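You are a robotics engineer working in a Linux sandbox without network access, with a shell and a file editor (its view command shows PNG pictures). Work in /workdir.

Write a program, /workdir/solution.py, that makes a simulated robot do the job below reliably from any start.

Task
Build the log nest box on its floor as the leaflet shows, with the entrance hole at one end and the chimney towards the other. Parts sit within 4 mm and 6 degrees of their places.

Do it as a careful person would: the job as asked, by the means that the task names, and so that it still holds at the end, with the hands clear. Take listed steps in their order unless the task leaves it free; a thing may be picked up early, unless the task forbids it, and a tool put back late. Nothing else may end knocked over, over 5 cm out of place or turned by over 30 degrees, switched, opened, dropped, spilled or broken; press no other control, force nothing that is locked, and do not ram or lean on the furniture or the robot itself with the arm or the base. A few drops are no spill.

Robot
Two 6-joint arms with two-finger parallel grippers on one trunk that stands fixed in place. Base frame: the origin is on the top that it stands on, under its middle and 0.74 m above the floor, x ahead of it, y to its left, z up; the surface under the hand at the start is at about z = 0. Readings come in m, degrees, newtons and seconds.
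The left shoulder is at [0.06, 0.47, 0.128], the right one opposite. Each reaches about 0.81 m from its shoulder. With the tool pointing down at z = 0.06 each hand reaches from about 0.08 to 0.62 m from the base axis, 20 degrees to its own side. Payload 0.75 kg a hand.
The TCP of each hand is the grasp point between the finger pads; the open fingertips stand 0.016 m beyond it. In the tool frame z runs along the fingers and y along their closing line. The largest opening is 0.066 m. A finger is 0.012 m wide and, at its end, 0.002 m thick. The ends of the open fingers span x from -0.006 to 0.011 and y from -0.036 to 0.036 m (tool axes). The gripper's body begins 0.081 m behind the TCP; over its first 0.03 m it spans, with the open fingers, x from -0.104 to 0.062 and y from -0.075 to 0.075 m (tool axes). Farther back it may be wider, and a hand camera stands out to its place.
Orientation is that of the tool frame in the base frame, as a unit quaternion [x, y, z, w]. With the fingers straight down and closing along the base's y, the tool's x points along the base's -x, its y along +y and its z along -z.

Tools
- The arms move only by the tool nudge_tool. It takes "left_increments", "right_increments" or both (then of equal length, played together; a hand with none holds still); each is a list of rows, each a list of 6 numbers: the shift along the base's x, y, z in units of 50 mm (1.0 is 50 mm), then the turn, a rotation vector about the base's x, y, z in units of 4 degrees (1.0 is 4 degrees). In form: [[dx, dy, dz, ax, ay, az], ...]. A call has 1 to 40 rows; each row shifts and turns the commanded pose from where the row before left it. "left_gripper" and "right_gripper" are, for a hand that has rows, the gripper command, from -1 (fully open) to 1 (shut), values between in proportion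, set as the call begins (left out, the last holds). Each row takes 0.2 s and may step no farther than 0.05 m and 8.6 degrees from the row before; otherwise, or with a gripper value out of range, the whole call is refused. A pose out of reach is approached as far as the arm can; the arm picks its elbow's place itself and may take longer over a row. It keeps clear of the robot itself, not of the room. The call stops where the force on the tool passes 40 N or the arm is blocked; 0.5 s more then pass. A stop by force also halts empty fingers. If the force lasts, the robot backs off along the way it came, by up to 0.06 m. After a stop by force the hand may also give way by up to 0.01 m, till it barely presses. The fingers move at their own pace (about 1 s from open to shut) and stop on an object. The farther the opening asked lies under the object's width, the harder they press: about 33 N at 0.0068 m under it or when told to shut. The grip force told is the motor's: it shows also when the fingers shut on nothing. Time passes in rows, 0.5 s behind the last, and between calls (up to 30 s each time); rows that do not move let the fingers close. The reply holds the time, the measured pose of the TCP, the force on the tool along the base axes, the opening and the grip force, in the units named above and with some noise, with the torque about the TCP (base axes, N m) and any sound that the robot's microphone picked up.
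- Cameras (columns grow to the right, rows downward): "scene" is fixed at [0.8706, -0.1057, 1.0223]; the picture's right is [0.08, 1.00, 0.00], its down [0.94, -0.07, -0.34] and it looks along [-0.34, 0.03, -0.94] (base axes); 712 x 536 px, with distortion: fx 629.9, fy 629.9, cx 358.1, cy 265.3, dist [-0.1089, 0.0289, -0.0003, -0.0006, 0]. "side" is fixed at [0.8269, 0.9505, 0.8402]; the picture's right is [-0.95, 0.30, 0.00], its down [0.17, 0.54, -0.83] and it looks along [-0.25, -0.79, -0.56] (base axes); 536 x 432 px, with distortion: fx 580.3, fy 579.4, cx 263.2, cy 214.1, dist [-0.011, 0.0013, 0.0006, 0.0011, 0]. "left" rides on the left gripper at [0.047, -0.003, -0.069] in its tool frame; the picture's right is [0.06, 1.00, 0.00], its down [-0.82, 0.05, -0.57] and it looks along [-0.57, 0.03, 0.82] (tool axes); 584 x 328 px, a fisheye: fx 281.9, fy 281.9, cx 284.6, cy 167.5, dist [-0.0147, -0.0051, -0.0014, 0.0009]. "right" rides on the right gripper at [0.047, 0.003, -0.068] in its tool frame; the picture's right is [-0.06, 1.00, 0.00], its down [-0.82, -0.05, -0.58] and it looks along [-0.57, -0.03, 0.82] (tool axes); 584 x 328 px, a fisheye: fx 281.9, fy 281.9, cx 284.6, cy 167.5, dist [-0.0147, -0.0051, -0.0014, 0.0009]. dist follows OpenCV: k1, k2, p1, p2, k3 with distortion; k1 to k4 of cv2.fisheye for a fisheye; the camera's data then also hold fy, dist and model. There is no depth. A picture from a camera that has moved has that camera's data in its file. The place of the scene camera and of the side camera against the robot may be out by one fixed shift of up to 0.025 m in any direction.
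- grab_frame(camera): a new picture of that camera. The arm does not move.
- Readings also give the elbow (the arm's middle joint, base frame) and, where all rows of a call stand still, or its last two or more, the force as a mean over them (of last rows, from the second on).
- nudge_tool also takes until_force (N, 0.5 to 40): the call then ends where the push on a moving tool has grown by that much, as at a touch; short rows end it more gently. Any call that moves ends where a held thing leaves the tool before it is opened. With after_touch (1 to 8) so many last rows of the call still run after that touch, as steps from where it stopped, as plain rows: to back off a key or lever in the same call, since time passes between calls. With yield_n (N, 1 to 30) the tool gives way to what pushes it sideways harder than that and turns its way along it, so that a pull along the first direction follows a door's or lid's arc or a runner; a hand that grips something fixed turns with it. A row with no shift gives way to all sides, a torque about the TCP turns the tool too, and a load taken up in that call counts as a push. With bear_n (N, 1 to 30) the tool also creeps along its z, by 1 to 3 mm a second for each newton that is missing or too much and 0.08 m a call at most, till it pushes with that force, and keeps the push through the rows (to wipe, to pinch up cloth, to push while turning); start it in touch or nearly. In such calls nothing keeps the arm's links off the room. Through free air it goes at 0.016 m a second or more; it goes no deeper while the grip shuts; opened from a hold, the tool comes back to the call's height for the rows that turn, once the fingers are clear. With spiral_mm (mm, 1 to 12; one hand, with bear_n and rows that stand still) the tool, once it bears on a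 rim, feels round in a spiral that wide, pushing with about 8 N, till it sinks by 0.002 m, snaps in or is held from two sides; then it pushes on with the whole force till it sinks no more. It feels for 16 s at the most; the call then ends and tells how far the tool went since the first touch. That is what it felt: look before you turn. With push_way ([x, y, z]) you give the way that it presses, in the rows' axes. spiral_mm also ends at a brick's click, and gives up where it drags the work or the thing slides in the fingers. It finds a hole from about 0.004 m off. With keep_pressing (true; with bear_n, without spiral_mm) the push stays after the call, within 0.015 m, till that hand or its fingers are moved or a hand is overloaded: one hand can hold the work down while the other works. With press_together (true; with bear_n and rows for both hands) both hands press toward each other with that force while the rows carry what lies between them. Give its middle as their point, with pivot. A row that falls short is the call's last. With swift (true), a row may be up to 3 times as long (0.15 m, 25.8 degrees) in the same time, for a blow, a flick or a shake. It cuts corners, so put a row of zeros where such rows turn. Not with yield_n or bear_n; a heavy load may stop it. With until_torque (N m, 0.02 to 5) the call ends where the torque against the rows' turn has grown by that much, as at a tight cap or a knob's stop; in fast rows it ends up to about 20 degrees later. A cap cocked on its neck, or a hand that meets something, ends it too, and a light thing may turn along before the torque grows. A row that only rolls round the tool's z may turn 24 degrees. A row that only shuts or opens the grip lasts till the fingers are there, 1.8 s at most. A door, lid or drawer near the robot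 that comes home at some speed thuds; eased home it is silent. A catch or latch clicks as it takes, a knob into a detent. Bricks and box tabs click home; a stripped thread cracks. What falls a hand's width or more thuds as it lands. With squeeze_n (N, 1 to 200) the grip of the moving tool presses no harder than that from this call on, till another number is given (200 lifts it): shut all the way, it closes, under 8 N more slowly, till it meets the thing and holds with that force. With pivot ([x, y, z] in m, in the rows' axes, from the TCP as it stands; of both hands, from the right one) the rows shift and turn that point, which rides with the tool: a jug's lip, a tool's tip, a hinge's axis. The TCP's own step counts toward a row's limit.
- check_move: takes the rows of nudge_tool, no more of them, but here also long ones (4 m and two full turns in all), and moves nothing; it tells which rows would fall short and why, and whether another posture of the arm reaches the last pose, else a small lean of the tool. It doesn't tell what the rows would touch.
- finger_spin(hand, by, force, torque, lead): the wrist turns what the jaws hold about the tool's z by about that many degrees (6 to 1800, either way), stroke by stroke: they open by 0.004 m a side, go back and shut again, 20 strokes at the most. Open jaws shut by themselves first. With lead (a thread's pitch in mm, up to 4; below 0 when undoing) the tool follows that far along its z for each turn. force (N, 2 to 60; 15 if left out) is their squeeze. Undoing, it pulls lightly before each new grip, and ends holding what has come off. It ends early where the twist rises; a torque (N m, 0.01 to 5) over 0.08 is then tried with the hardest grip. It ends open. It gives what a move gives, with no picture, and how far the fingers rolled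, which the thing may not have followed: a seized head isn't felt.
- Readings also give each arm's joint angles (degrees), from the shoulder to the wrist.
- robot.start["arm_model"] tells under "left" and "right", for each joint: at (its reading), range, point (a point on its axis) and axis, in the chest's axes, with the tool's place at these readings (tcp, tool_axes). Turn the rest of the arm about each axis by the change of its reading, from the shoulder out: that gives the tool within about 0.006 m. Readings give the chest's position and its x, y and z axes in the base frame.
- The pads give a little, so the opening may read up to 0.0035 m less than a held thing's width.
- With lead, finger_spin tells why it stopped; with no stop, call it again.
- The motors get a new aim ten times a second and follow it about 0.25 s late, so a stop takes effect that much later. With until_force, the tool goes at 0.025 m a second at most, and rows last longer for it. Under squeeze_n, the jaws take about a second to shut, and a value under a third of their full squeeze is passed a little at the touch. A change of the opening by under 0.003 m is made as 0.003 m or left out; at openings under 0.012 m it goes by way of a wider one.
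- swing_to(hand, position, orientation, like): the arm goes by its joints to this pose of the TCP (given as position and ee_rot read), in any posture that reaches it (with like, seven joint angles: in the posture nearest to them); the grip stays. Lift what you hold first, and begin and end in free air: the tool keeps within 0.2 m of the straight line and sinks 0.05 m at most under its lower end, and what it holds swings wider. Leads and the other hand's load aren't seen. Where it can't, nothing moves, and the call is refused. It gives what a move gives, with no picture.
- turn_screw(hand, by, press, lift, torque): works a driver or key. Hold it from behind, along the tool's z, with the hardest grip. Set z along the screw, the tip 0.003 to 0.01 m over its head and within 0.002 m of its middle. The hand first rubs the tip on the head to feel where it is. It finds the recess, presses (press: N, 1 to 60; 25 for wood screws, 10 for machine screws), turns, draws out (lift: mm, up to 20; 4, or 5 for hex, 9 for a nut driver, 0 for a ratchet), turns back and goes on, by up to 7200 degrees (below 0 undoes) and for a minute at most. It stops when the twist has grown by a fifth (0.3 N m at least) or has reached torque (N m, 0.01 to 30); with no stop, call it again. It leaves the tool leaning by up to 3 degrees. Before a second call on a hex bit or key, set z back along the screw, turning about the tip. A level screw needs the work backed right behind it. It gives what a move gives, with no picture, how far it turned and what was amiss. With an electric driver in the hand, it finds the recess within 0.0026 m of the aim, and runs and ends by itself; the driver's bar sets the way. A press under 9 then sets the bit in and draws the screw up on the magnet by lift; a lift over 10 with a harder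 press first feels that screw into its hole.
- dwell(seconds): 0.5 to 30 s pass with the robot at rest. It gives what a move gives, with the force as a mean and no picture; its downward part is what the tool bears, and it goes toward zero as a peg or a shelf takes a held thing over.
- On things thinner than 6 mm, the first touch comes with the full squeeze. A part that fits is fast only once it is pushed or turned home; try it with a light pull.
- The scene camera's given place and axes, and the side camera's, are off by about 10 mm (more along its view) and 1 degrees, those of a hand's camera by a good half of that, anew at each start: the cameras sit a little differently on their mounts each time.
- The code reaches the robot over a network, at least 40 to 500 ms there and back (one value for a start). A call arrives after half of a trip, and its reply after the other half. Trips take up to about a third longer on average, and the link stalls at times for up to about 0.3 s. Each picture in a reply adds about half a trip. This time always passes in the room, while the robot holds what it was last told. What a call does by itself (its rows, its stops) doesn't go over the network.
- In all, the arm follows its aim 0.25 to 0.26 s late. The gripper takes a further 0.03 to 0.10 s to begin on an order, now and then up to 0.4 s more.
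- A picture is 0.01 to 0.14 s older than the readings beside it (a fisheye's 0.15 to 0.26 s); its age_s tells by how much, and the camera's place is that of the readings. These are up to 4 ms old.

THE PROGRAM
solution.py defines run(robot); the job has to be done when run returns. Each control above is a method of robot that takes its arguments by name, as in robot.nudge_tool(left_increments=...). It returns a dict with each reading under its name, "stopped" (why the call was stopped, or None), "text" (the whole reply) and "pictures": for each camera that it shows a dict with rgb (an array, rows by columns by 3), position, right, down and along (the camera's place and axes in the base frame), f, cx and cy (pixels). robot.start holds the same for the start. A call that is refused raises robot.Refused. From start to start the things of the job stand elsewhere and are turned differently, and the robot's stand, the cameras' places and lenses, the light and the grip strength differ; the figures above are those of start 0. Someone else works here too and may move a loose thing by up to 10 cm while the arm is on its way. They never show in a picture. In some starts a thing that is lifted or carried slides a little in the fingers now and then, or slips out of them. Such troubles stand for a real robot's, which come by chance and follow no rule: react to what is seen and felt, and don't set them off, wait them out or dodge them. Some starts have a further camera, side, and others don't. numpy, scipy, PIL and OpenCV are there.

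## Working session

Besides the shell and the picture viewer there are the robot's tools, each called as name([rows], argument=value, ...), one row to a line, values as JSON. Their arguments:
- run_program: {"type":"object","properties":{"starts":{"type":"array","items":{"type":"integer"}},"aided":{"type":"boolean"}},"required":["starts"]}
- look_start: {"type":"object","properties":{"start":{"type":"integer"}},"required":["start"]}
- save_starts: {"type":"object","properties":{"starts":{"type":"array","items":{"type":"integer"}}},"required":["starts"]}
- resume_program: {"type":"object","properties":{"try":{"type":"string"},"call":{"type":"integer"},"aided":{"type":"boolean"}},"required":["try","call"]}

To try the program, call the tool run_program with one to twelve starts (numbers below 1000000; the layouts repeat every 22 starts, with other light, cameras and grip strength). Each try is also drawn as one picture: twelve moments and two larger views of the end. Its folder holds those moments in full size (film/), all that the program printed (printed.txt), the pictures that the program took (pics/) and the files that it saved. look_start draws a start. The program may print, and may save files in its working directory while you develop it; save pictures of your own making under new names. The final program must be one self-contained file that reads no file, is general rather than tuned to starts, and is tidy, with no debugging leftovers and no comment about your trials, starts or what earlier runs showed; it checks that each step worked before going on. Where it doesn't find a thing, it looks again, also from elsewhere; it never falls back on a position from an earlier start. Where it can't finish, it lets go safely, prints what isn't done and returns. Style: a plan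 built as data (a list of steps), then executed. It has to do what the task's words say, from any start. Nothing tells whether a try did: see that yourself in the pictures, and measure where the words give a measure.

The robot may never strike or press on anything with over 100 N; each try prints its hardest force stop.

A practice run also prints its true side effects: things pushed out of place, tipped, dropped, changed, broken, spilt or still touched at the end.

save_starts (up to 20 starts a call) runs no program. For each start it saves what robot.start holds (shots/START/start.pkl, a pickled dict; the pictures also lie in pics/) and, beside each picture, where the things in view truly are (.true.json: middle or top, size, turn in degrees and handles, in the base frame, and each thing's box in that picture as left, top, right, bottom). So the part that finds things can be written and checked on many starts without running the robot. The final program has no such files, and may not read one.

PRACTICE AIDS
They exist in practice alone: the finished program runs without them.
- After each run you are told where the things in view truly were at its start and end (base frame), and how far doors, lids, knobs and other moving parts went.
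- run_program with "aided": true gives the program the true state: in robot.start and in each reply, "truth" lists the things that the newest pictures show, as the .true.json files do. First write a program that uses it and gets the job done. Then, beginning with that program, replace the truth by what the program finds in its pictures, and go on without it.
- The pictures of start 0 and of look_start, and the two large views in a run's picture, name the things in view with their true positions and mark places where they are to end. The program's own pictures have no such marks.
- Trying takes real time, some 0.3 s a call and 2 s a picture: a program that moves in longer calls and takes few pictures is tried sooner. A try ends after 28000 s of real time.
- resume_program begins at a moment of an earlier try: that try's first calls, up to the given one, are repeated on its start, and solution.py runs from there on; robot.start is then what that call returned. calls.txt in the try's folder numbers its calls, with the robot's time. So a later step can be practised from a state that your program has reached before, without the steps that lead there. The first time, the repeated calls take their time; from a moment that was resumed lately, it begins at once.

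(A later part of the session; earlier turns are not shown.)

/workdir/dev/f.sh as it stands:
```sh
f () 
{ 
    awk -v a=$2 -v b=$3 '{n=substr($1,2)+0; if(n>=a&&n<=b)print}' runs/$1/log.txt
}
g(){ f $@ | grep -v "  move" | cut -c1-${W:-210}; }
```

```bash
cd /workdir; for d in runs/016*; do echo == $d; grep -E "TROUBLE|HOOK|EXCEPTION|glance .+ .+|> (lose|hunt|clear|put_down)|END False|examine|FLIP" $d/log.txt | cut -c1-170 | head -90; done
```

```text
== runs/016_start42
[13 58s] evidence roof {'gable': 0.0, 'roof': 0.32} FLIP
[13 58s] evidence plain gable {'gable': 0.0, 'roof': 0.32} FLIP
[62 168s] TROUBLE the log is not where it was
[126 271s] TROUBLE the fingers met something on their way to the log
[260 484s] examine log True [ 0.  -0.  -0.2 -1.3 -0.1  0. ] at [ 599.2 -426.3   23.5] zz [ 0.  -0.2 10. ]
[294 542s] TROUBLE the left arm was stopped: stopped in row 7 (left hand): the held thing left the tool; the commanded pose is now the measured one
[295 543s] > lose log
[299 555s] glance scene NEW log [662.6 127.1  23.5]
[301 563s] examine log True [ 0. -0.  0. -0. -0.  0.] at [663.7 127.   23.5] zz [-0. -0. 10.]
[344 637s] TROUBLE the right arm was stopped: stopped in row 10 (right hand): the held thing left the tool; the commanded pose is now the measured one
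[344 637s] > lose log
[348 648s] glance scene NEW log [ 567.3 -307.3   23.6]
[350 656s] examine log True [   0.    0.    0.   -0.   -0. -180.] at [ 567.3 -306.7   23.6] zz [-0. 10.  0.]
[361 676s] TROUBLE the right arm was stopped: stopped in row 7 (right hand): the held thing left the tool; the commanded pose is now the measured one
[361 676s] > lose log
[364 681s] glance scene NEW log [ 565.4 -308.3   23.6]
[366 689s] examine log True [-0.  0. -0. -0. -0. -0.] at [ 565.  -307.    23.6] zz [ 0. 10.  0.]
[615 1102s] TROUBLE the right arm cannot reach that far
[621 1119s] > put_down left
[629 1139s] === END False cpu 4
[633 1155s] examine roof True [-0.2  0.2 -0.   0.   0.  -0. ] at [510.3 183.9 102. ] zz [10. -0. -0.]
== runs/016_start500016
[13 57s] evidence roof {'gable': 0.0, 'roof': 0.35} FLIP
[13 57s] evidence plain gable {'gable': 0.11, 'roof': 0.35} FLIP
[26 101s] glance scene NEW plain gable [ 345.6 -358.2   12.1]
[28 108s] examine plain gable True [ 0.  -0.   0.1 -0.   0.  -0. ] at [ 344.7 -357.9   50.2] zz [ 0.1 -0.  10. ]
[118 261s] HOOK DROP log [361.6  51.3 327.3]
[120 263s] TROUBLE hook drop
[120 263s] > lose log
[124 276s] glance scene NEW log [319.9 -24.3  11.9]
[126 285s] examine log True [-1.  -0.5 -2.2 19.7 77.   3.7] at [322.7 -25.   18.1] zz [-0.8 -9.7  2.4]
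[137 316s] HOOK DROP log [299.8 -27.9 185.6]
[139 318s] TROUBLE hook drop
[139 318s] > lose log
[142 325s] glance scene NEW log [307.7  -7.3  11.6]
[144 334s] examine log True [ -0.1   0.3  -0.1 -14.9 -88.8  -0.1] at [310.4  -7.2  11.5] zz [-0. -0. 10.]
[365 687s] > clear_away entrance gable
[375 705s] > put_down left 
[376 709s] HOOK DROP entrance gable [608.1 266.  146.4]
[378 712s] TROUBLE hook drop
[379 713s] > lose entrance gable
[383 724s] glance scene NEW entrance gable [610.8 250.4  16.5]
[385 734s] examine entrance gable True [-0.1 -0.   0.2 -0.   0.  -0. ] at [589.7 246.7  50.2] zz [-0.  -5.8  8.1]
[518 934s] TROUBLE the entrance gable does not go down into its place
[665 1179s] === END False cpu 16
[678 1214s] HOOK DROP roof [446.2 -74.3 234.3]
[680 1217s] TROUBLE hook drop
[680 1217s] > lose roof
[684 1228s] glance scene NEW roof [449.3 -72.4 124.5]
[686 1235s] evidence roof {'gable': 2.77, 'roof': 0.5} FLIP
[686 1235s] examine roof True [ 4.5 -2.4 12.9 -3.3 -1.9 -0.2] at [449.7 -70.1 185.9] zz [-0.4  0.5 10. ]
[799 1369s] HOOK DROP roof [449.1 -71.6 220.9]
[801 1371s] TROUBLE hook drop
[801 1371s] > lose roof
[805 1383s] glance scene MISSING roof
[805 1383s] > hunt
[806 1383s] glance scene MISSING roof
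[807 1383s] glance side MISSING roof
[814 1406s] glance scene MISSING roof
[814 1406s] > lose ridge pole
[825 1439s] glance scene MISSING roof MISSING ridge pole
[838 1495s] glance scene MISSING ridge pole
[838 1495s] examine roof False [ 0.  0.  0. -0.  0.  0.] at [297.4 182.2  56.1] zz [-0.  0. 10.]
[838 1495s] > lose roof
[847 1526s] glance scene MISSING roof MISSING ridge pole
[847 1526s] > hunt
[850 1545s] glance scene MISSING roof MISSING ridge pole
[851 1545s] glance side NEW roof [485.6 -88.4 134. ] MISSING ridge pole
[853 1559s] examine roof False [0. 0. 0. 0. 0. 0.] at [472.4 -85.9 188.4] zz [ 2.4 -0.   9.7]
[853 1559s] > lose roof
[858 1572s] glance scene MISSING roof MISSING ridge pole
[861 1584s] glance scene MISSING roof MISSING ridge pole
[861 1584s] > lose plain gable
[874 1638s] glance scene MISSING roof MISSING plain gable
[877 1650s] glance scene MISSING roof MISSING plain gable
[877 1650s] > lose entrance gable
[880 1661s] glance scene MISSING roof MISSING plain gable MISSING entrance gable
[880 1661s] examine ridge pole False [ 0.  0.  0. -0. -0. -0.] at [582.6 162.7  23.7] zz [-0. 10.  0.]
[880 1661s] > lose ridge pole
[893 1725s] glance scene MISSING plain gable MISSING entrance gable MISSING ridge pole
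[893 1725s] examine roof False [0. 0. 0. 0. 0. 0.] at [381.3 -32.1 146.1] zz [-4.9  0.6  8.7]
[893 1725s] > lose roof
[901 1772s] === END False cpu 149
[902 1772s] glance scene MISSING roof MISSING plain gable MISSING entrance gable MISSING ridge pole
[903 1772s] glance scene NEW roof [433.7 -67.3  93.9] NEW plain gable [751.5 661.5  10.8] MISSING entrance gable MISSING ridge pole
[905 1800s] evidence roof {'gable': 2.77, 'roof': 0.5} FLIP
[905 1800s] examine roof True [ 0.3 -0.2 -0.7 -0.5 -0.3 -0.2] at [443.7 -73.6 171.1] zz [ 0.   0.1 10. ]
[907 1804s] examine plain gable False [0. 0. 0. 0. 0. 0.] at [742.  624.3  10.8] zz [-0. 10. -0.]
[907 1804s] > lose plain gable
[907 1804s] > hunt
[910 1817s] glance scene NEW plain gable [751.1 661.7  10.8] MISSING entrance gable MISSING ridge pole
[912 1830s] examine plain gable False [0. 0. 0. 0. 0. 0.] at [742.2 624.5  10.8] zz [-0. 10. -0.]
[912 1830s] > lose plain gable
[913 1830s] glance side MISSING plain gable MISSING entrance gable MISSING ridge pole
[928 1888s] glance scene MISSING plain gable MISSING ridge pole
[928 1888s] examine entrance gable False [0. 0. 0. 0. 0. 0.] at [195.4 -76.1 189.5] zz [6.3 3.9 6.7]
[928 1888s] > lose entrance gable
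[941 1945s] glance scene MISSING entrance gable MISSING ridge pole
[941 1945s] examine plain gable False [ 0.  0.  0. -0.  0. -0.] at [400.2 127.   22.4] zz [-0. 10. -0.]
[941 1945s] > lose plain gable
[949 1976s] > clear_away roof
[958 1995s] > put_down right 
[965 2006s] === END False cpu 2
[966 2006s] glance scene NEW ridge pole [432.3 -62.3 111.3] MISSING plain gable MISSING entrance gable
[969 2019s] glance scene MISSING plain gable MISSING entrance gable
[969 2019s] examine ridge pole False [0. 0. 0. 0. 0. 0.] at [432.3 -62.3 111.3] zz [  0.  -10.    0.9]
[969 2019s] > lose ridge pole
[969 2019s] > hunt
[972 2039s] glance scene NEW ridge pole [423.6 -60.7 111.6] MISSING plain gable MISSING entrance gable
[975 2051s] glance scene MISSING plain gable MISSING entrance gable
[978 2060s] glance scene MISSING plain gable MISSING entrance gable
[978 2060s] > lose log
```

View /workdir/runs/016_start42/film.png

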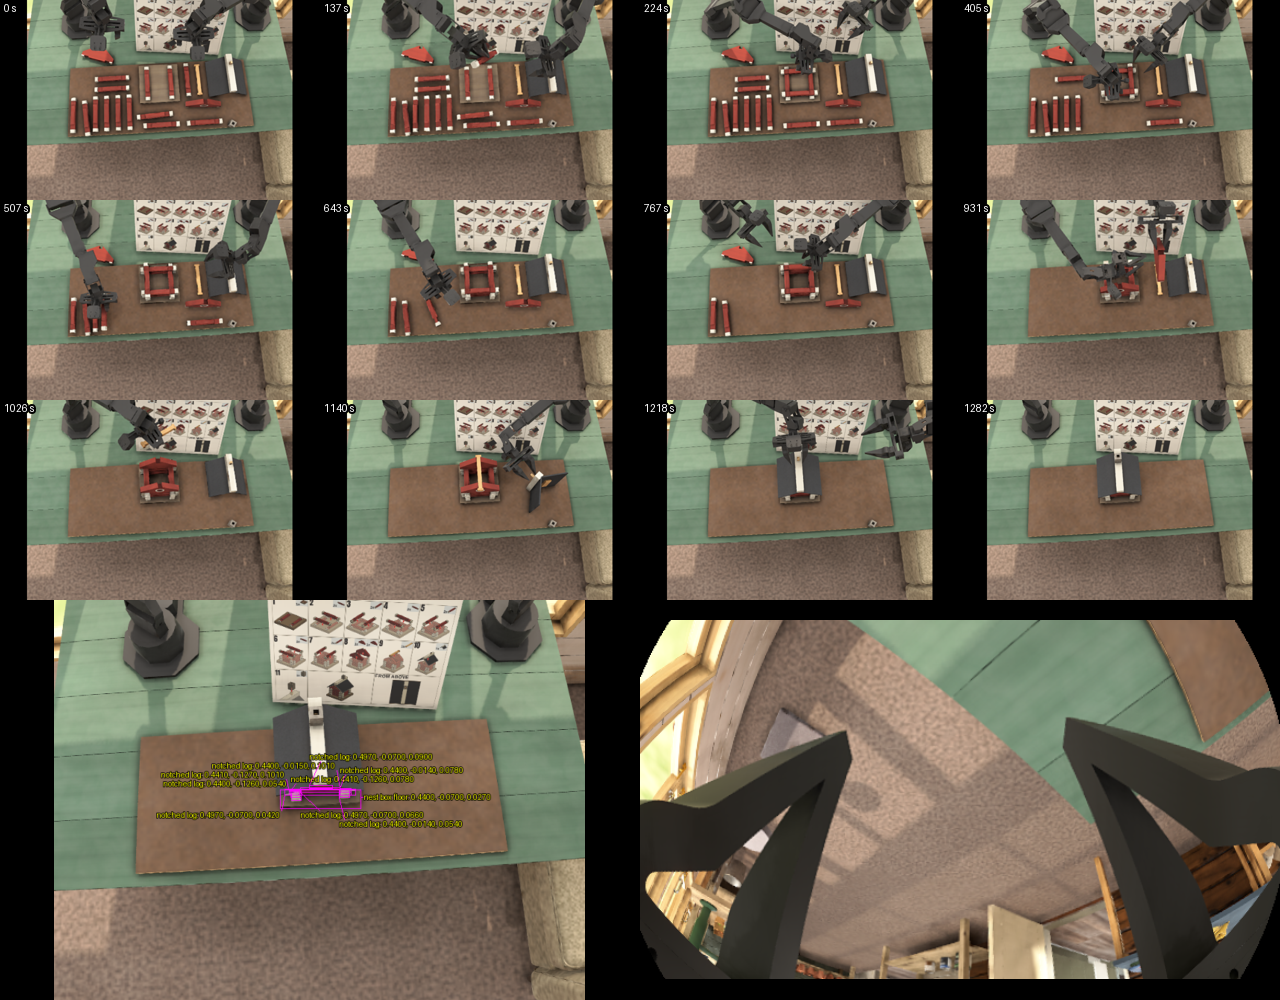

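```bash
cd /workdir; . dev/f.sh; W=200 g 016_start42 590 720 | grep -v "evidence\|opening"
```

```text
[592 1064s] look  r 157/241 d[-0.2 -0.1  1.   0.1 -0.1 -0.1] load 119/204 g[-1.6 -0.5  0.5 -0.1  0.4 -0.7] l 362/417 d[ 0.1  0.  -0.2  0.   0.   0. ] floor 17/21 1.3s
[593 1067s] LOWER ridge pole [-1.8 -1.   7.5 -1.8  0.9 11.4] -> [-0.1 -0.7 -3.6 -0.1 -0.  -0.8]
[595 1067s] look  r 145/220 d[ 0.1 -0.  -0.2  0.   0.  -0. ] load 98/157 g[-0.3 -0.1 -0.  -0.5  0.2  0.2] l 318/376 d[-0.1 -0.  -0.1  0.  -0.   0. ] floor 17/21 1.2s
[595 1067s] misfit ridge pole [-0.4  0.2 -2.7] dz -3.1
[596 1071s] LOWER ridge pole [ 0.  -0.1  4.7 -0.   0.1  7.8] -> [ 0.   0.  -1.1  0.  -0.1  0.8]
[598 1071s] look  r 147/221 d[-0.1  0.  -0.  -0.   0.  -0. ] load 104/162 g[-0.1 -0.   0.1  0.1 -0.2 -0. ] l 325/387 d[-0.   0.   0.1 -0.  -0.   0. ] floor 16/21 1.2s
[598 1071s] misfit ridge pole [-0.3  0.9 -0.2] dz -1.6
[598 1071s] > centre right ridge pole 
[598 1071s] misfit ridge pole [-0.4  0.9 -0.3] dz -1.4
[598 1071s] > let_go right
[602 1076s] look  r 224/263 d[ 0.3 -0.2 -0.2 -0.  -0.   0.1] l 349/406 d[-0.1  0.1  0.   0.  -0.  -0. ] floor 22/35 1.3s
[602 1076s] === END True cpu 25
[603 1076s]    truth ridge pole [ -1.  -1. 157.] 0 est err [ 1.7 -0.2  0.1 -0.   0.2 -0.1]
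[604 1076s] glance scene
[604 1076s] === STEP 10 roof [  0.   0. 106.]
[604 1076s] > take left roof  
[606 1084s] look  l 321/347 d[ 0.1 -0.6 -0.3 -0.1 -0.1  0.1] floor 9/13 0.2s
[609 1087s] look  l 274/283 d[ 0.2  0.   0.   0.  -0.   0. ] floor 0/0 0.1s
[613 1093s] look  l 228/242 d[-0.  -0.   0.1 -0.  -0.   0. ] load 198/203 g[-1.3 -0.8  0.8  0.6 -0.2  0.1] floor 3/5 0.2s
[615 1102s] look  l 63/304 d[  1.4  -1.  -18.4   0.6   1.9   0.6] load 197/215 g[ 56.4  -1.6 -18.8   1.1  42.4  -0.6] floor 2/4 POOR entrance gable 0/18 w0.20 1.0s
[615 1102s] > take right roof  
[615 1102s] TROUBLE the right arm cannot reach that far
[615 1102s] PRINT Stage 10: the right arm cannot reach that far.
[615 1102s] > recover
[618 1108s] > park right 
[621 1119s] glance scene
[621 1119s] === STEP 10 roof [  0.   0. 106.]
[621 1119s] > put_down left
[623 1130s] look  l 72/317 d[-0.6 -1.2  0.5 -0.   0.  -0.1] load 8/247 g[ 0.  0.  0.  0.  0. -0.] floor 0/0 POOR roof 8/247 w0.04 0.6s
[626 1136s] LOWER roof [12.  -0.3  0.7 12.  -0.4  0.5] -> [-2.3  2.2 -0.2 -2.4 -0.5  0.5]
[626 1136s] > let_go left
[629 1139s] look  l 322/360 d[-11.5 -16.3   2.4  -1.    0.1  -0.3] floor 0/0 POOR board 39/65 w0.15 MOVED roof [ 4.1  4.4  1.3  0.1 -3.3  1.2] 1.2s
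[629 1139s] === END False cpu 4
[630 1139s] glance scene
[630 1139s] > peer 
[633 1155s] look  l 236/338 d[-0.5 -0.7 -0.3 -0.  -0.1 -0. ] floor 8/11 MOVED roof [ 9.7 16.4  0.  -0.  -0.   0.2] 0.4s
[633 1155s] examine roof True [-0.2  0.2 -0.   0.   0.  -0. ] at [510.3 183.9 102. ] zz [10. -0. -0.]
[633 1155s] === STEP 10 roof [  0.   0. 106.]
[633 1155s] > take right roof  
[635 1165s] look  r 351/369 d[-0.6  0.1  4.1  0.2  0.   0.1] floor 0/0 0.2s
[637 1167s] look  r 326/350 d[-0.1 -0.  -1.3 -0.2  0.1 -0. ] floor 0/0 0.2s
[641 1174s] look  r 281/297 d[-0.  0. -0.  0.  0. -0.] load 265/281 g[ 0.9 -0.3 -0.2  0.1 -0.1 -0.2] floor 0/0 0.2s
[641 1174s] > set_in right roof 
[641 1174s] > watch right  
[642 1177s] > park right 
[647 1199s] look  r 341/355 d[-1.7  0.8 -1.1  0.1 -0.1  0. ] load 379/409 g[-0.1 -0.  -0.1  0.  -0.   0. ] l 304/409 d[ 0.7  0.   0.   0.2 -0.  -0. ] floor 23/35 MOVED floor [ 1.2 -3.5  0.  -0.  -0.  
[650 1202s] look  r 351/365 d[-0.1  0.3  0.2  0.  -0.2  0. ] load 369/388 g[ 0. -0.  0.  0.  0.  0.] l 306/379 d[ 0.3 -0.2 -0.1  0.   0.  -0. ] floor 26/35 0.5s
[651 1206s] LOWER roof [-2.5 -5.  22.1 -2.7 -3.  16.6] -> [-1.9 -2.   1.4 -2.  -2.1 -1.3]
[653 1206s] look  r 347/366 d[ 0.1  0.1 -0.2 -0.   0.  -0. ] load 353/381 g[ 1.   0.4 -0.5 -0.2  0.8  0.3] l 278/346 d[-0.1  0.  -0.2  0.   0.   0. ] floor 28/35 0.5s
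[653 1206s] misfit roof [-0.4 -2.5 -0.7] dz 1.0
[653 1206s] > centre right roof 
[653 1206s] misfit roof [-0.6 -3.6 -0.7] dz 1.0
[656 1208s] look  r 346/366 d[ 0.  -0.1 -0.2 -0.   0.  -0. ] load 353/381 g[ 0.1  0.1 -0.  -0.   0.   0. ] l 271/346 d[-0.1  0.1 -0.   0.  -0.   0. ] floor 24/35 0.5s
[656 1208s] misfit roof [-0.6 -4.1 -0.6] dz 1.1
[659 1210s] look  r 350/364 d[-0.  0.  0.  0.  0.  0.] load 355/382 g[-0.2  0.7  0.  -0.4 -0.1  0.2] l 261/340 d[-0.   0.  -0.1 -0.  -0.  -0. ] floor 25/34 0.6s
[659 1210s] misfit roof [-0.3 -4.7 -1.6] dz 1.1
[662 1213s] look  r 351/363 d[-0.1  0.1 -0.1  0.   0.   0. ] load 362/381 g[ 0.   0.2 -0.  -0.1  0.   0.1] l 271/338 d[ 0.1 -0.1 -0.  -0.  -0.   0. ] floor 25/34 0.6s
[662 1213s] > let_go right
[666 1217s] look  r 252/255 d[ 0.1 -0.  -0.4  0.   0.  -0. ] l 296/371 d[-0.1  0.   0.  -0.   0.   0. ] floor 29/35 0.4s
[666 1217s] misfit roof [-0.1 -4.3 -1.9] dz 0.4
[666 1217s] === END True cpu 14
[668 1217s] glance scene
[668 1217s] misfit roof [-0.  -3.4 -1.9] dz 0.4
[668 1217s] === STEP 11 chimney [ 40.2   0.  217.6]
[668 1217s] > take left chimney  
[670 1224s] look  l 170/171 d[ 0.2 -0.2  0.2  0.  -0.  -0.1] floor 0/0 0.1s
[672 1226s] look  l 228/242 d[ 0.3 -0.1  0.6 -0.   0.   0. ] floor 0/0 0.1s
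[676 1232s] look  l 166/173 d[-0.5 -0.  -0.6  0.3  0.  -0.2] load 35/42 g[-3.4 -0.2  1.7  0.2 -1.4 -0.4] floor 0/0 0.1s
[676 1232s] > set_in left chimney 
[676 1232s] > watch left  
[680 1245s] look  l 150/157 d[ 0.4 -0.6 -0.1 -0.1 -0.2  0.1] load 37/45 g[ 0.5  0.2 -1.   0.2  2.3  0.5] r 288/344 d[-0.1  0.7 -0.4 -0.1 -0.3  0.1] floor 8/8 0.5s
[684 1249s] look  l 203/224 d[-0.1  0.2 -0.2 -0.  -0.1 -0.2] load 52/58 g[ 0.3 -0.   0.3 -1.   3.3 -0.2] r 289/352 d[-0.1 -0.3 -0.  -0.1 -0.1  0.1] floor 4/15 POOR floor 4/15 w0.22 1.4s
[687 1252s] look  l 158/171 d[-0.  -0.  -0.6 -0.  -0.2 -0.1] load 56/64 g[ 0.  -0.   0.3  0.5  1.3  0.1] r 304/364 d[-0.  -0.   0.  -0.1 -0.   0. ] floor 11/14 0.6s
[688 1256s] LOWER chimney [-1.5 -0.4 12.8 -1.5 -0.1 15.2] -> [-0.1 -0.1  6.9 -0.1 -0.5  9.1]
[690 1256s] look  l 180/186 d[-0.2  0.1  0.  -0.1  0.  -0.1] load 49/53 g[ 0.   0.1  0.2 -0.9  0.5 -0.4] r 289/340 d[ 0.  -0.  -0.1 -0.  -0.   0. ] floor 10/12 0.5s
[690 1256s] misfit chimney [-0.1 -0.3  7.8] dz -0.3
[693 1260s] RUB chimney 3 [0.9 1.5] sank 9.2
[695 1260s] look  l 188/213 d[ 0.2  0.1 -0.  -0.1 -0.1 -0.1] load 62/70 g[ 0.2 -0.  -0.2  0.8  0.1 -0. ] r 291/347 d[-0.1  0.  -0.2 -0.  -0.   0. ] floor 12/17 0.5s
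[695 1260s] misfit chimney [-1.2 -0.4 -1.7] dz 0.3
[696 1263s] LOWER chimney [ 0.   0.8 10.1 -0.  -0.6  8.5] -> [ 0.5  0.2  1.9  0.5 -0.5 -1.5]
[698 1263s] look  l 200/253 d[ 0.1  0.  -0.2 -0.1 -0.  -0. ] load 57/62 g[ 0.8  0.  -0.2 -0.6 -2.6 -0.2] r 260/316 d[-0.1  0.  -0.1 -0.  -0.   0. ] floor 14/19 0.5s
[698 1263s] misfit chimney [-1.4 -0.4 -0.4] dz -0.4
[698 1263s] > centre left chimney 
[698 1263s] misfit chimney [-1.2 -0.4 -1.4] dz -0.4
[701 1265s] look  l 209/251 d[-0.   0.  -0.1 -0.  -0.  -0. ] load 57/61 g[-0.   0.1 -0.1 -0.1 -0.3 -0.3] r 254/311 d[-0.  0.  0. -0. -0.  0.] floor 13/14 0.6s
[701 1265s] misfit chimney [-0.3  0.1 -1.4] dz -0.7
[701 1265s] > let_go left
[705 1269s] look  l 115/120 d[-0.4 -0.3 -0.3  0.1 -0.   0.1] r 311/361 d[ 0.1  0.2  0.1 -0.   0.  -0. ] floor 9/10 0.5s
[705 1269s] misfit chimney [ 0.7  0.1 -2.1] dz -0.3
[705 1269s] === END True cpu 9
[707 1269s] glance scene
[707 1269s] misfit chimney [ 0.6 -1.4 -2.1] dz 0.4
[707 1269s] > park left
[708 1277s] > park right
[709 1282s] misfit log [ 0.3 -0.8  0. ] dz 0.0
[709 1282s] misfit log [-2.  -0.7  0. ] dz -0.0
[709 1282s] misfit log [-1.1  0.8  0. ] dz -0.0
[709 1282s] misfit entrance gable [2.6 0.4 0. ] dz -0.0
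[709 1282s] misfit roof [-1.1  2.8 -0. ] dz 0.0
[709 1282s] PRINT The nest box is built. No part is seen more than 3.0 mm beside its place.
[710 1282s]    truth floor [0. 0. 0.] 0 est err [0. 0. 0. 0. 0. 0.]
[710 1282s]    truth log [ 0. 56. 42.] 0 est err [ 0.3 -0.8  0.   0.   0.  -1.4]
[710 1282s]    truth log [-1. 56. 66.] 0 est err [ 1.8 -0.7  0.   0.   0.  -1.1]
[710 1282s]    truth log [  0. -56.  66.] 0 est err [-1.7 -0.8  0.   0.   0.  -0.6]
[710 1282s]    truth log [55.  1. 78.] 180 est err [ 0.2 -2.1  0.   0.   0.  -1.4]
[710 1282s]    truth log [-1. 57. 89.] 0 est err [ 2.9 -0.1  1.   0.   0.  -1. ]
[710 1282s]    truth log [  0. -55.  89.] 0 est err [-1.2 -0.4  1.   0.   0.  -1.1]
[710 1282s]    truth log [-57.   0.  54.] 0 est err [ 0.3  0.4  0.   0.   0.  -1. ]
[710 1282s]    truth log [56.  0. 54.] 0 est err [ 0.7 -2.   0.   0.   0.  -0.7]
[710 1282s]    truth log [  0. -56.  42.] 0 est err [-0.5 -0.7  0.   0.   0.  -0.6]
[710 1282s]    truth log [55.  0. 30.] 0 est err [ 1.7 -0.3  0.   0.   0.   0.4]
[710 1282s]    truth log [-57.   0.  78.] 0 est err [ 0.8  1.6  0.   0.   0.  -1.4]
[710 1282s]    truth log [-57.   0.  30.] 0 est err [ 0.3 -0.2  0.   0.   0.  -0.7]
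[710 1282s]    truth entrance gable [-57.   2.  90.] 0 est err [ 0.6  0.6  0.   0.   0.  -1.3]
[710 1282s]    truth plain gable [56.  2. 90.] 0 est err [ 0.3 -2.4  0.   0.   0.  -1.1]
[710 1282s]    truth ridge pole [ -1.   2. 157.] 0 est err [ 1.7 -2.6  0.5  0.   0.  -1. ]
```

```bash
cd /workdir; ls; wc -l src/*.py; cat dev/mk.sh; ls runs | tail -30
```

```text
__pycache__
dev
pics
runs
shots
solution.py
src
start0
v
    94 src/a_geometry.py
   196 src/b_shapes.py
   272 src/c_views.py
   243 src/d_finding.py
   290 src/e_arm.py
   382 src/f_bench.py
   237 src/g_routes.py
   424 src/h_job.py
  2138 total
#!/bin/bash
# mk.sh [final | extra.py]
cd /workdir
if [ "$1" = final ]; then cat src/*.py > solution.py; else cat src/*.py > solution.py; echo >> solution.py; cat dev/tools.py $1 dev/debug.py >> solution.py; fi
python3 -m py_compile solution.py && wc -l solution.py
012_start0
012_start12
012_start20
012_start3
013_start11
013_start16
013_start25
013_start34
013_start4
013_start42
013_start6
013_start9
014_start14
014_start15
014_start16
014_start17
014_start20
014_start34
014_start42
014_start6
015_start14
015_start15
015_start16
015_start42
015_start500001
015_start500002
015_start500016
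015_start6
016_start42
016_start500016
```

```bash
cd /workdir; cat src/h_job.py
```

```text
# ---------------------------------------------------------------- the plan, as the leaflet shows it

@dataclass(eq=False)
class Step:
    """One part, its pose on the floor (x along the sills, towards the chimney) and the stage that it rests on."""
    stage: int
    kind: str
    place: np.ndarray
    on: int


SILL, COURSE, WALL = 18 * MM, 12 * MM, 56 * MM
EAVES = SILL + 6 * COURSE
ACROSS = turn("z", 90)

FOUNDATION = Step(1, "floor", np.eye(4), 0)
PLAN = [Step(1 + course, "log", shift(z=SILL + course * COURSE) @ turn("z", 90 * (course % 2)) @ shift(y=side * WALL), course)
        for course in range(1, 7) for side in (1, -1)] + [
    Step(8, "entrance gable", shift(-WALL, 0, EAVES) @ ACROSS, 7),
    Step(8, "plain gable", shift(WALL, 0, EAVES) @ ACROSS, 7),
    Step(9, "ridge pole", shift(z=EAVES + 67.5 * MM), 8),
    Step(10, "roof", shift(z=EAVES + 16 * MM), 8),
    Step(11, "chimney", shift(40.2 * MM, 0, EAVES + 127.6 * MM), 10),
]

# Where a part meets the parts below.
JOINTS = np.array([(-WALL, 0, 0), (WALL, 0, 0)])

# How high over its seat a part waits, and at what height it is sure to have engaged (mm). On a rim it is rubbed round.
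DESCENTS = {"log": (13, 0), "plain gable": (14, 0), "entrance gable": (14, 0), "ridge pole": (22, 9), "roof": (22, 0), "chimney": (24, 11)}
RUB = [shift()] + [shift(*turn("z", degrees)[:2, 0] * radius * MM) for radius, step in ((1.7, 60), (3.1, 36)) for degrees in range(0, 360, step)]

MOST_SETBACKS = 12


def misfit(thing, seat):
    """How far a part is off its seat at each of its two joints: along, across and upwards."""
    joints = JOINTS * (0.2 if thing.kind == "chimney" else 1)
    return apply(inverse(seat) @ nearest_twin(thing, seat), joints) - joints


def underside(thing, T):
    return T[:3, 3] + (0, 0, thing.shape.low[2])


def squared(grip, grasp):
    """A thing's pose in the tool's frame once the pads have turned it parallel to themselves and centred it."""
    spot, normal = apply(grip @ grasp.squared, PINCH), (grip @ grasp.squared)[:3, 1]
    turned = moved(pose(spot), [0, 0, 0, *np.cross(normal, (0, 1, 0))]) @ pose(-spot) @ grip
    return shift(y=-spot[1]) @ turned


# ---------------------------------------------------------------- carrying it out

class Builder:
    def __init__(self, robot):
        self.bench = Bench(robot)
        self.done, self.tries = {}, collections.Counter()

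    def prepare(self):
        """Finds everything, and settles which way round the box is built: with its chimney towards the arm that will fetch that."""
        bench = self.bench
        bench.survey()
        floor = bench.the("floor")
        shoulder = bench.nearest_first((bench.the("chimney") or floor).middle)[0].shoulder
        floor.T = max(twins("floor", floor.T), key=lambda T: T[:3, 0] @ (shoulder - floor.middle))
        bench.built[floor] = None
        self.done[FOUNDATION] = floor

    def seat(self, step):
        """Where the part belongs on the parts below it as they truly lie, drawn a little towards its place on the floor."""
        floor, pull = self.bench.the("floor"), (4 if step.kind == "roof" else 0.4) * MM
        joints = []
        for joint in apply(step.place, JOINTS):
            below = min((old for old in self.done if old.stage == step.on), key=lambda old: np.linalg.norm(old.place[:3, 3] - joint))
            actual = apply(nearest_twin(self.done[below], floor.T @ below.place) @ inverse(below.place), joint)
            joints.append(actual + np.clip(apply(floor.T, joint) - actual, -pull, pull))
        T = floor.T @ step.place
        return moved(pose(np.mean(joints, axis=0), T[:3, :3]), [0, 0, 0, *np.cross(T[:3, 0], unit(joints[1] - joints[0]))])

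    def places(self, step):
        return twins(step.kind, self.seat(step))

    def sits(self, step, thing):
        """Whether the right part is down in its seat."""
        seat = self.seat(step)
        off = misfit(thing, seat)
        return (thing.kind == step.kind and np.linalg.norm(off[:, :2].mean(0)) < (3 + 0.2 * self.tries[step]) * MM
                and np.abs(off[:, 2]).max() < 3.5 * MM and distance(nearest_twin(thing, seat), seat)[1] < 5)

    def offset(self, step, thing):
        """How far a part stands beside its place on the floor, in that place's axes, and the place."""
        place = min(twins(step.kind, self.bench.the("floor").T @ step.place), key=lambda T: distance(T, thing.T)[1])
        return misfit(thing, place)[:, :2].mean(0), place

    def level(self, step, thing):
        """Takes a seated part to lie level at the height of its place."""
        floor = self.bench.the("floor")
        on_floor = levelled(inverse(floor.T) @ nearest_twin(thing, floor.T @ step.place))
        thing.T = floor.T @ shift(z=step.place[2, 3] - on_floor[2, 3]) @ on_floor

    # -- handling one part

    def watch(self, arm, q, subjects):
        """Sends the other hand to where its camera best shows the load in that posture, the subjects below it and the floor."""
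        bench, watcher, floor = self.bench, self.bench.other(arm), self.bench.the("floor")
        load = Thing(arm.load.kind, arm.tool(q) @ arm.grip)
        things = bench.lying() + [load]
        working = [part for height in (0, 70 * MM) for part in arm.body(arm.raised(q, height))] + [load]
        view = copy.copy(bench.close_up)
        view.riding, view.screens = gripper(inverse(watcher.mount), FULL_WIDTH)[:2], arm.body(q)
        prior = np.linalg.inv(spread(3, 2))

        def blur(posture):
            if clearance(watcher.body(posture, FULL_WIDTH), working, 50 * MM) < 49 * MM:
                return np.inf
            view.T = watcher.tool(posture) @ watcher.mount
            line = view.outline(things, 8, list(dict.fromkeys([load, floor, *subjects])))
            J = np.hstack([line.pull, np.cross(line.point - load.T[:3, 3], line.pull)])
            parts = (J[np.isin(line.owner, [things.index(thing) for thing in group])] for group in ([load], subjects, [floor]))
            doubt = sum(share * np.linalg.inv(part.T @ part + prior) for share, part in zip((1, 1, 0.5), parts))
            return np.sqrt(np.diag(doubt) @ SEATING ** -2) + 0.1 * watcher.strain(posture)

        options = [posture for point in (load.middle, (load.middle + floor.middle) / 2)
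                   for posture in bench.viewpoints(watcher, point, (0.17, 0.23, 0.3, 0.38), (15, 30, 45), 30 * MM)]
        best = min(options, key=blur, default=None)
        if best is None or blur(best) == np.inf:
            bench.park(watcher)
            return []
        if blur(watcher.q) > 1.15 * blur(best):
            if bench.apart(watcher, best) < 35 * MM:
                bench.travel(arm, arm.raised(q, 60 * MM))
            bench.travel(watcher, best, FULL_WIDTH)
        return [watcher]

    def take(self, arm, thing, grasp, opening):
        """Grips a thing, be it lying or held by the other hand."""
        bench, giver = self.bench, self.bench.holder(thing)
        eyes = [arm] + [giver] * bool(giver)
        bench.travel(arm, arm.raised(arm.posture(thing.T @ grasp.T), 55 * MM), opening)
        if abs(arm.width - opening) > 4 * MM:
            arm.set_opening(opening)
        start = thing.T
        for _ in range(5):
            poor = bench.look(*eyes)[thing].poor
            if poor and thing.T is start and thing in bench.loose():
                bench.lose(thing)
            if poor or np.greater(distance(thing.T, start), (15 * MM, 20)).any():
                raise Trouble(f"the {thing.kind} is not where it was")
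            T = thing.T @ grasp.T
            if not giver and Router(bench, thing).squeeze(arm, thing.T, grasp.T, opening) == np.inf:
                raise Trouble(f"the way to the {thing.kind} is no longer free")
            if arm.poise(T, apply(T, PINCH), TAKING, 26 * MM) < 5 * MM:
                break
        for _ in range(3):
            if abs(arm.tool()[2, 3] - T[2, 3]) > 1.5 * MM:
                arm.descend(T, apply(T, PINCH), TAKING, 0.3)
        if arm.tool()[2, 3] - T[2, 3] > 4 * MM:
            raise Trouble(f"the fingers met something on their way to the {thing.kind}")
        arm.set_opening(0)
        if not -5 * MM < arm.width - grasp.thickness < 7 * MM:
            arm.set_opening(opening)
            raise Trouble(f"the fingers missed the {thing.kind}")
        if giver:
            giver.set_opening(min(giver.thickness + 20 * MM, FULL_WIDTH))
            giver.load = None
        arm.load, arm.grip, arm.thickness = thing, inverse(arm.tool()) @ thing.T, grasp.thickness
        if arm.width < grasp.thickness:
            arm.grip = squared(arm.grip, grasp)
        bench.unbuild(thing)
        if giver:
            giver.move(giver.withdrawn(55 * MM), pace=0.5)
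            bench.park(giver, False)
        else:
            arm.move(arm.raised(arm.q, 50 * MM), pace=0.5)
        self.check_load(arm)

    def check_load(self, arm, *watchers):
        if arm.has_lost_load() or self.bench.look(arm, *watchers)[arm.load].poor:
            raise Trouble(f"the {arm.load.kind} is no longer held as it was")

    def let_go(self, arm):
        """Opens the hand and lifts it clear."""
        arm.load.doubt = JUST_LET_GO
        arm.load = None
        arm.set_opening(min(arm.thickness + 10 * MM, FULL_WIDTH))
        arm.move(arm.withdrawn(55 * MM), pace=0.5)

    def lower(self, arm, T, tolerance=SEATING, bearing=False):
        """Lowers the load until its underside bears lightly at that pose."""
        arm.descend(shift(z=-1.5 * MM) @ T @ inverse(arm.grip), underside(arm.load, T), tolerance, 0.15, bearing)

    def rub(self, arm, T):
        """Rubs the load round on a rim until it sinks towards that pose. Tells how far aside it did, or None."""
        rim = arm.load.T[2, 3]
        for aside in RUB:
            self.lower(arm, aside @ T, RUBBING, True)
            if arm.load.T[2, 3] < rim - 2.7 * MM or arm.has_lost_load():
                return aside
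        return None

    def bring_down(self, arm, place, engaged, watchers):
        """Lowers the load to where it engages, and from there into its seat. Tells whether it is seen to be down."""
        def is_down(T, tolerance):
            self.check_load(arm, *watchers)
            return misfit(arm.load, T)[:, 2].max() < tolerance * MM

        goal = shift(z=engaged) @ place
        self.lower(arm, goal)
        if not is_down(goal, 3.5):
            aside = self.rub(arm, goal)
            if aside is None or not is_down(goal, 3.5):
                return False
        if engaged:
            self.lower(arm, shift(*(arm.load.T - place)[:2, 3]) @ place, bearing=True)
        return not engaged or is_down(place, 6.5)

    def centre(self, arm, step, watchers):
        """Pushes a seated load, within the play of the joints below it, towards its place on the floor."""
        for attempt in range(3):
            off, place = self.offset(step, arm.load)
            if np.linalg.norm(off) < 1.2 * MM:
                break
            self.lower(arm, place @ shift(*np.clip(-0.5 * attempt * off, -2 * MM, 2 * MM), 1 * MM * np.sign(place[2, 2])), RUBBING, True)
            self.check_load(arm, *watchers)

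    def set_in(self, arm, step, place):
        """Sets the arm's load in its seat, and lets go once it is seen to be down."""
        bench, thing = self.bench, arm.load
        hover, engaged = np.array(DESCENTS[thing.kind]) * MM
        q = arm.posture(place @ inverse(arm.grip))
        below = [part for old, part in self.done.items() if old.stage >= step.on - 1 or step.kind == "roof"]
        watchers = self.watch(arm, arm.raised(q, hover), below)
        bench.travel(arm, arm.raised(q, hover + 25 * MM), make_room=not watchers)
        for _ in range(4):
            for _ in range(5):
                self.check_load(arm, *watchers)
                place = min(self.places(step), key=lambda T: distance(T, thing.T)[1])
                if arm.poise(place @ inverse(arm.grip), underside(thing, place), SEATING, hover) < 3 * MM:
                    break
            if thing.kind != step.kind:
                raise Trouble("this is the other gable")
            if self.bring_down(arm, place, engaged, watchers):
                self.centre(arm, step, watchers)
                bench.built[thing] = next(part for old, part in self.done.items() if old.stage == step.on)
                self.done[step] = thing
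                self.let_go(arm)
                bench.look(arm, *watchers)
                if np.linalg.norm(self.offset(step, thing)[0]) > 2.6 * MM and self.tries[step] < 3:
                    del self.done[step]
                return
            arm.move(arm.raised(arm.q, hover), pace=0.3)
        raise Trouble(f"the {thing.kind} does not go down into its place")

    def put_down(self, arm, away_from=None, places=()):
        """Lays the arm's load on a free spot of the board."""
        bench = self.bench
        at = Router(bench, arm.load, places).spot(arm, away_from)
        if at is None:
            raise Trouble(f"there is no room to put the {arm.load.kind} down")
        bench.travel(arm, arm.raised(arm.posture(at @ inverse(arm.grip)), 35 * MM))
        bench.look(arm)
        at = shift(z=max(0, 1.5 * MM - bench.headroom(at @ inverse(arm.grip), arm.thickness))) @ at
        arm.poise(at @ inverse(arm.grip), at[:3, 3], TAKING, 12 * MM)
        self.lower(arm, at)
        self.let_go(arm)
        bench.look(arm)

    def pick(self, router, choice):
        (arm, grasp), thing = choice, router.thing
        self.bench.failures.append((thing, arm, thing.T @ grasp.T))
        self.take(arm, thing, grasp, router.opening(arm, grasp)[1])
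        self.bench.failures.pop()
        return arm

    def clear_away(self, thing):
        router = Router(self.bench, thing)
        choice = router.any_grasp()
        if choice is None:
            raise Trouble(f"the {thing.kind} is in the way and cannot be taken")
        origin = thing.middle
        self.put_down(self.pick(router, choice), origin)

    # -- one step of the plan

    def fetch(self, step, parts):
        """Takes up one of the parts, or else clears away a thing that hinders. Tells which arm holds the part."""
        bench, places = self.bench, self.places(step)
        routers = [Router(bench, thing, places) for thing in parts]
        if routers[0].place_is_open():
            for routes in (Router.direct, Router.relay), (Router.any_grasp,):
                for router, route in itertools.product(routers, routes):
                    choice = route(router)
                    if choice:
                        return self.pick(router, choice)
        for thing in parts:
            near = sorted(bench.loose(), key=lambda other: min(clearance([other], [Thing(thing.kind, T)], 0.2) for T in (thing.T, places[0])))
            for other in near[:6]:
                router = Router(bench, thing, places, other)
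                if other is not thing and router.place_is_open() and router.any_grasp() and Router(bench, other).any_grasp():
                    return self.clear_away(other)
        raise Trouble(f"no {step.kind} can be brought to its place")

    def deliver(self, step, arm):
        """Gets a held part into its seat: at once, by way of the other hand, or else puts it down to take it anew."""
        bench = self.bench
        for _ in range(3):
            router, taker = Router(bench, arm.load, self.places(step)), bench.other(arm)
            cost, place = router.ends(arm, inverse(arm.grip), arm.thickness)
            grasp = None if cost < 6 else router.taker(arm, inverse(arm.grip), arm.thickness, min(cost, 12))[1]
            at = grasp and router.meeting(arm, grasp)
            if at is None:
                break
            bench.travel(arm, arm.posture(at @ inverse(arm.grip)))
            self.check_load(arm)
            self.take(taker, arm.load, grasp, grasp.thickness + 24 * MM)
            arm = taker
        if cost < 12:
            self.set_in(arm, step, place)
        else:
            self.put_down(arm, places=self.places(step))

    def strays(self):
        """The things on the box that have no business there, uppermost first."""
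        bench, floor = self.bench, self.bench.the("floor")
        over_floor = [thing for thing in bench.loose()
                      if (np.abs(apply(inverse(floor.T) @ thing.T, thing.shape.skin)[:, :2]).max(1) < 88 * MM).any()]
        return sorted(over_floor, key=lambda thing: -thing.middle[2]) + [thing for thing in bench.built if thing not in self.done.values()][::-1]

    def carry_out(self, step):
        """Makes one move towards the step. Parts nearest to the box go first, while its walls are low."""
        bench, strays = self.bench, self.strays()
        arm = next((arm for arm in bench.arms if arm.load), None)
        if arm and (strays or arm.load.kind != step.kind):
            return self.put_down(arm)
        if len(strays) > 1 or strays and strays[0].kind != step.kind:
            return self.clear_away(strays[0])
        if not arm:
            parts = strays or [thing for thing in bench.loose() if thing.kind == step.kind]
            if not parts:
                return bench.hunt()
            arm = self.fetch(step, sorted(parts, key=lambda thing: np.linalg.norm(thing.middle - bench.the("floor").middle)))
        if arm:
            self.deliver(step, arm)

    # -- the whole job

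    def review(self):
        """Looks over the bench, and strikes off each top part that is not in its seat. Tells which steps are left."""
        bench, top = self.bench, max(step.stage for step in self.done)
        bench.covered = {thing for step, thing in self.done.items() if FOUNDATION.stage < step.stage < top}
        bench.glance()
        bench.inspect()
        if any(bench.missing.values()) and not bench.hunted:
            bench.hunt()
        for step, thing in list(self.done.items())[1:]:
            if thing in bench.built and (step.stage < top or self.sits(step, thing)):
                self.level(step, thing)
            else:
                del self.done[step]
        return self.review() if max(step.stage for step in self.done) < top else [step for step in PLAN if step not in self.done]

    def recover(self):
        """After a mishap: notes what was dropped, and gets the hands clear of the work."""
        bench = self.bench
        for arm in sorted(bench.arms, key=lambda arm: arm.load is not None):
            if arm.has_lost_load():
                bench.lose(arm.load)
                arm.load = None
            if not arm.load and arm.width < 32 * MM:
                arm.set_opening(max(arm.width + 10 * MM, 25 * MM))
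            if bench.room(arm, arm.q) < 20 * MM:
                arm.move(arm.raised(arm.q, 50 * MM) if arm.load else arm.withdrawn(55 * MM), pace=0.4)
        for arm in bench.arms:
            if not arm.load:
                bench.park(arm, False)

    def build(self):
        """Works through the plan until it is done or one step has failed too often. Tells which steps are left."""
        left, troubled = list(PLAN), False
        while left and self.tries[left[0]] < MOST_SETBACKS:
            step = None
            try:
                if troubled:
                    self.recover()
                if not self.done:
                    self.prepare()
                left, troubled = self.review(), False
                for step in left[:1]:
                    self.tries[step] += 1
                    self.carry_out(step)
            except Exception as trouble:
                print(f"Stage {left[0].stage}: {trouble}.")
                self.tries[left[0]] += step is None
                troubled = True
        return left

    def finish(self):
        """Lays down whatever is still held, and takes both hands clear of the work."""
        for attempt in range(3):
            try:
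                if attempt:
                    self.recover()
                for arm in self.bench.arms:
                    if arm.load:
                        self.put_down(arm)
                for arm in self.bench.arms:
                    self.bench.park(arm)
                return
            except Exception as trouble:
                print(f"While clearing up: {trouble}.")


def run(robot):
    builder = Builder(robot)
    left = builder.build()
    builder.finish()
    for step in left:
        print(f"Not done: the {step.kind} of stage {step.stage}.")
    if not left:
        worst = max(np.linalg.norm(builder.offset(step, thing)[0]) for step, thing in builder.done.items())
        print(f"The nest box is built. No part is seen more than {worst / MM:.1f} mm beside its place.")
```

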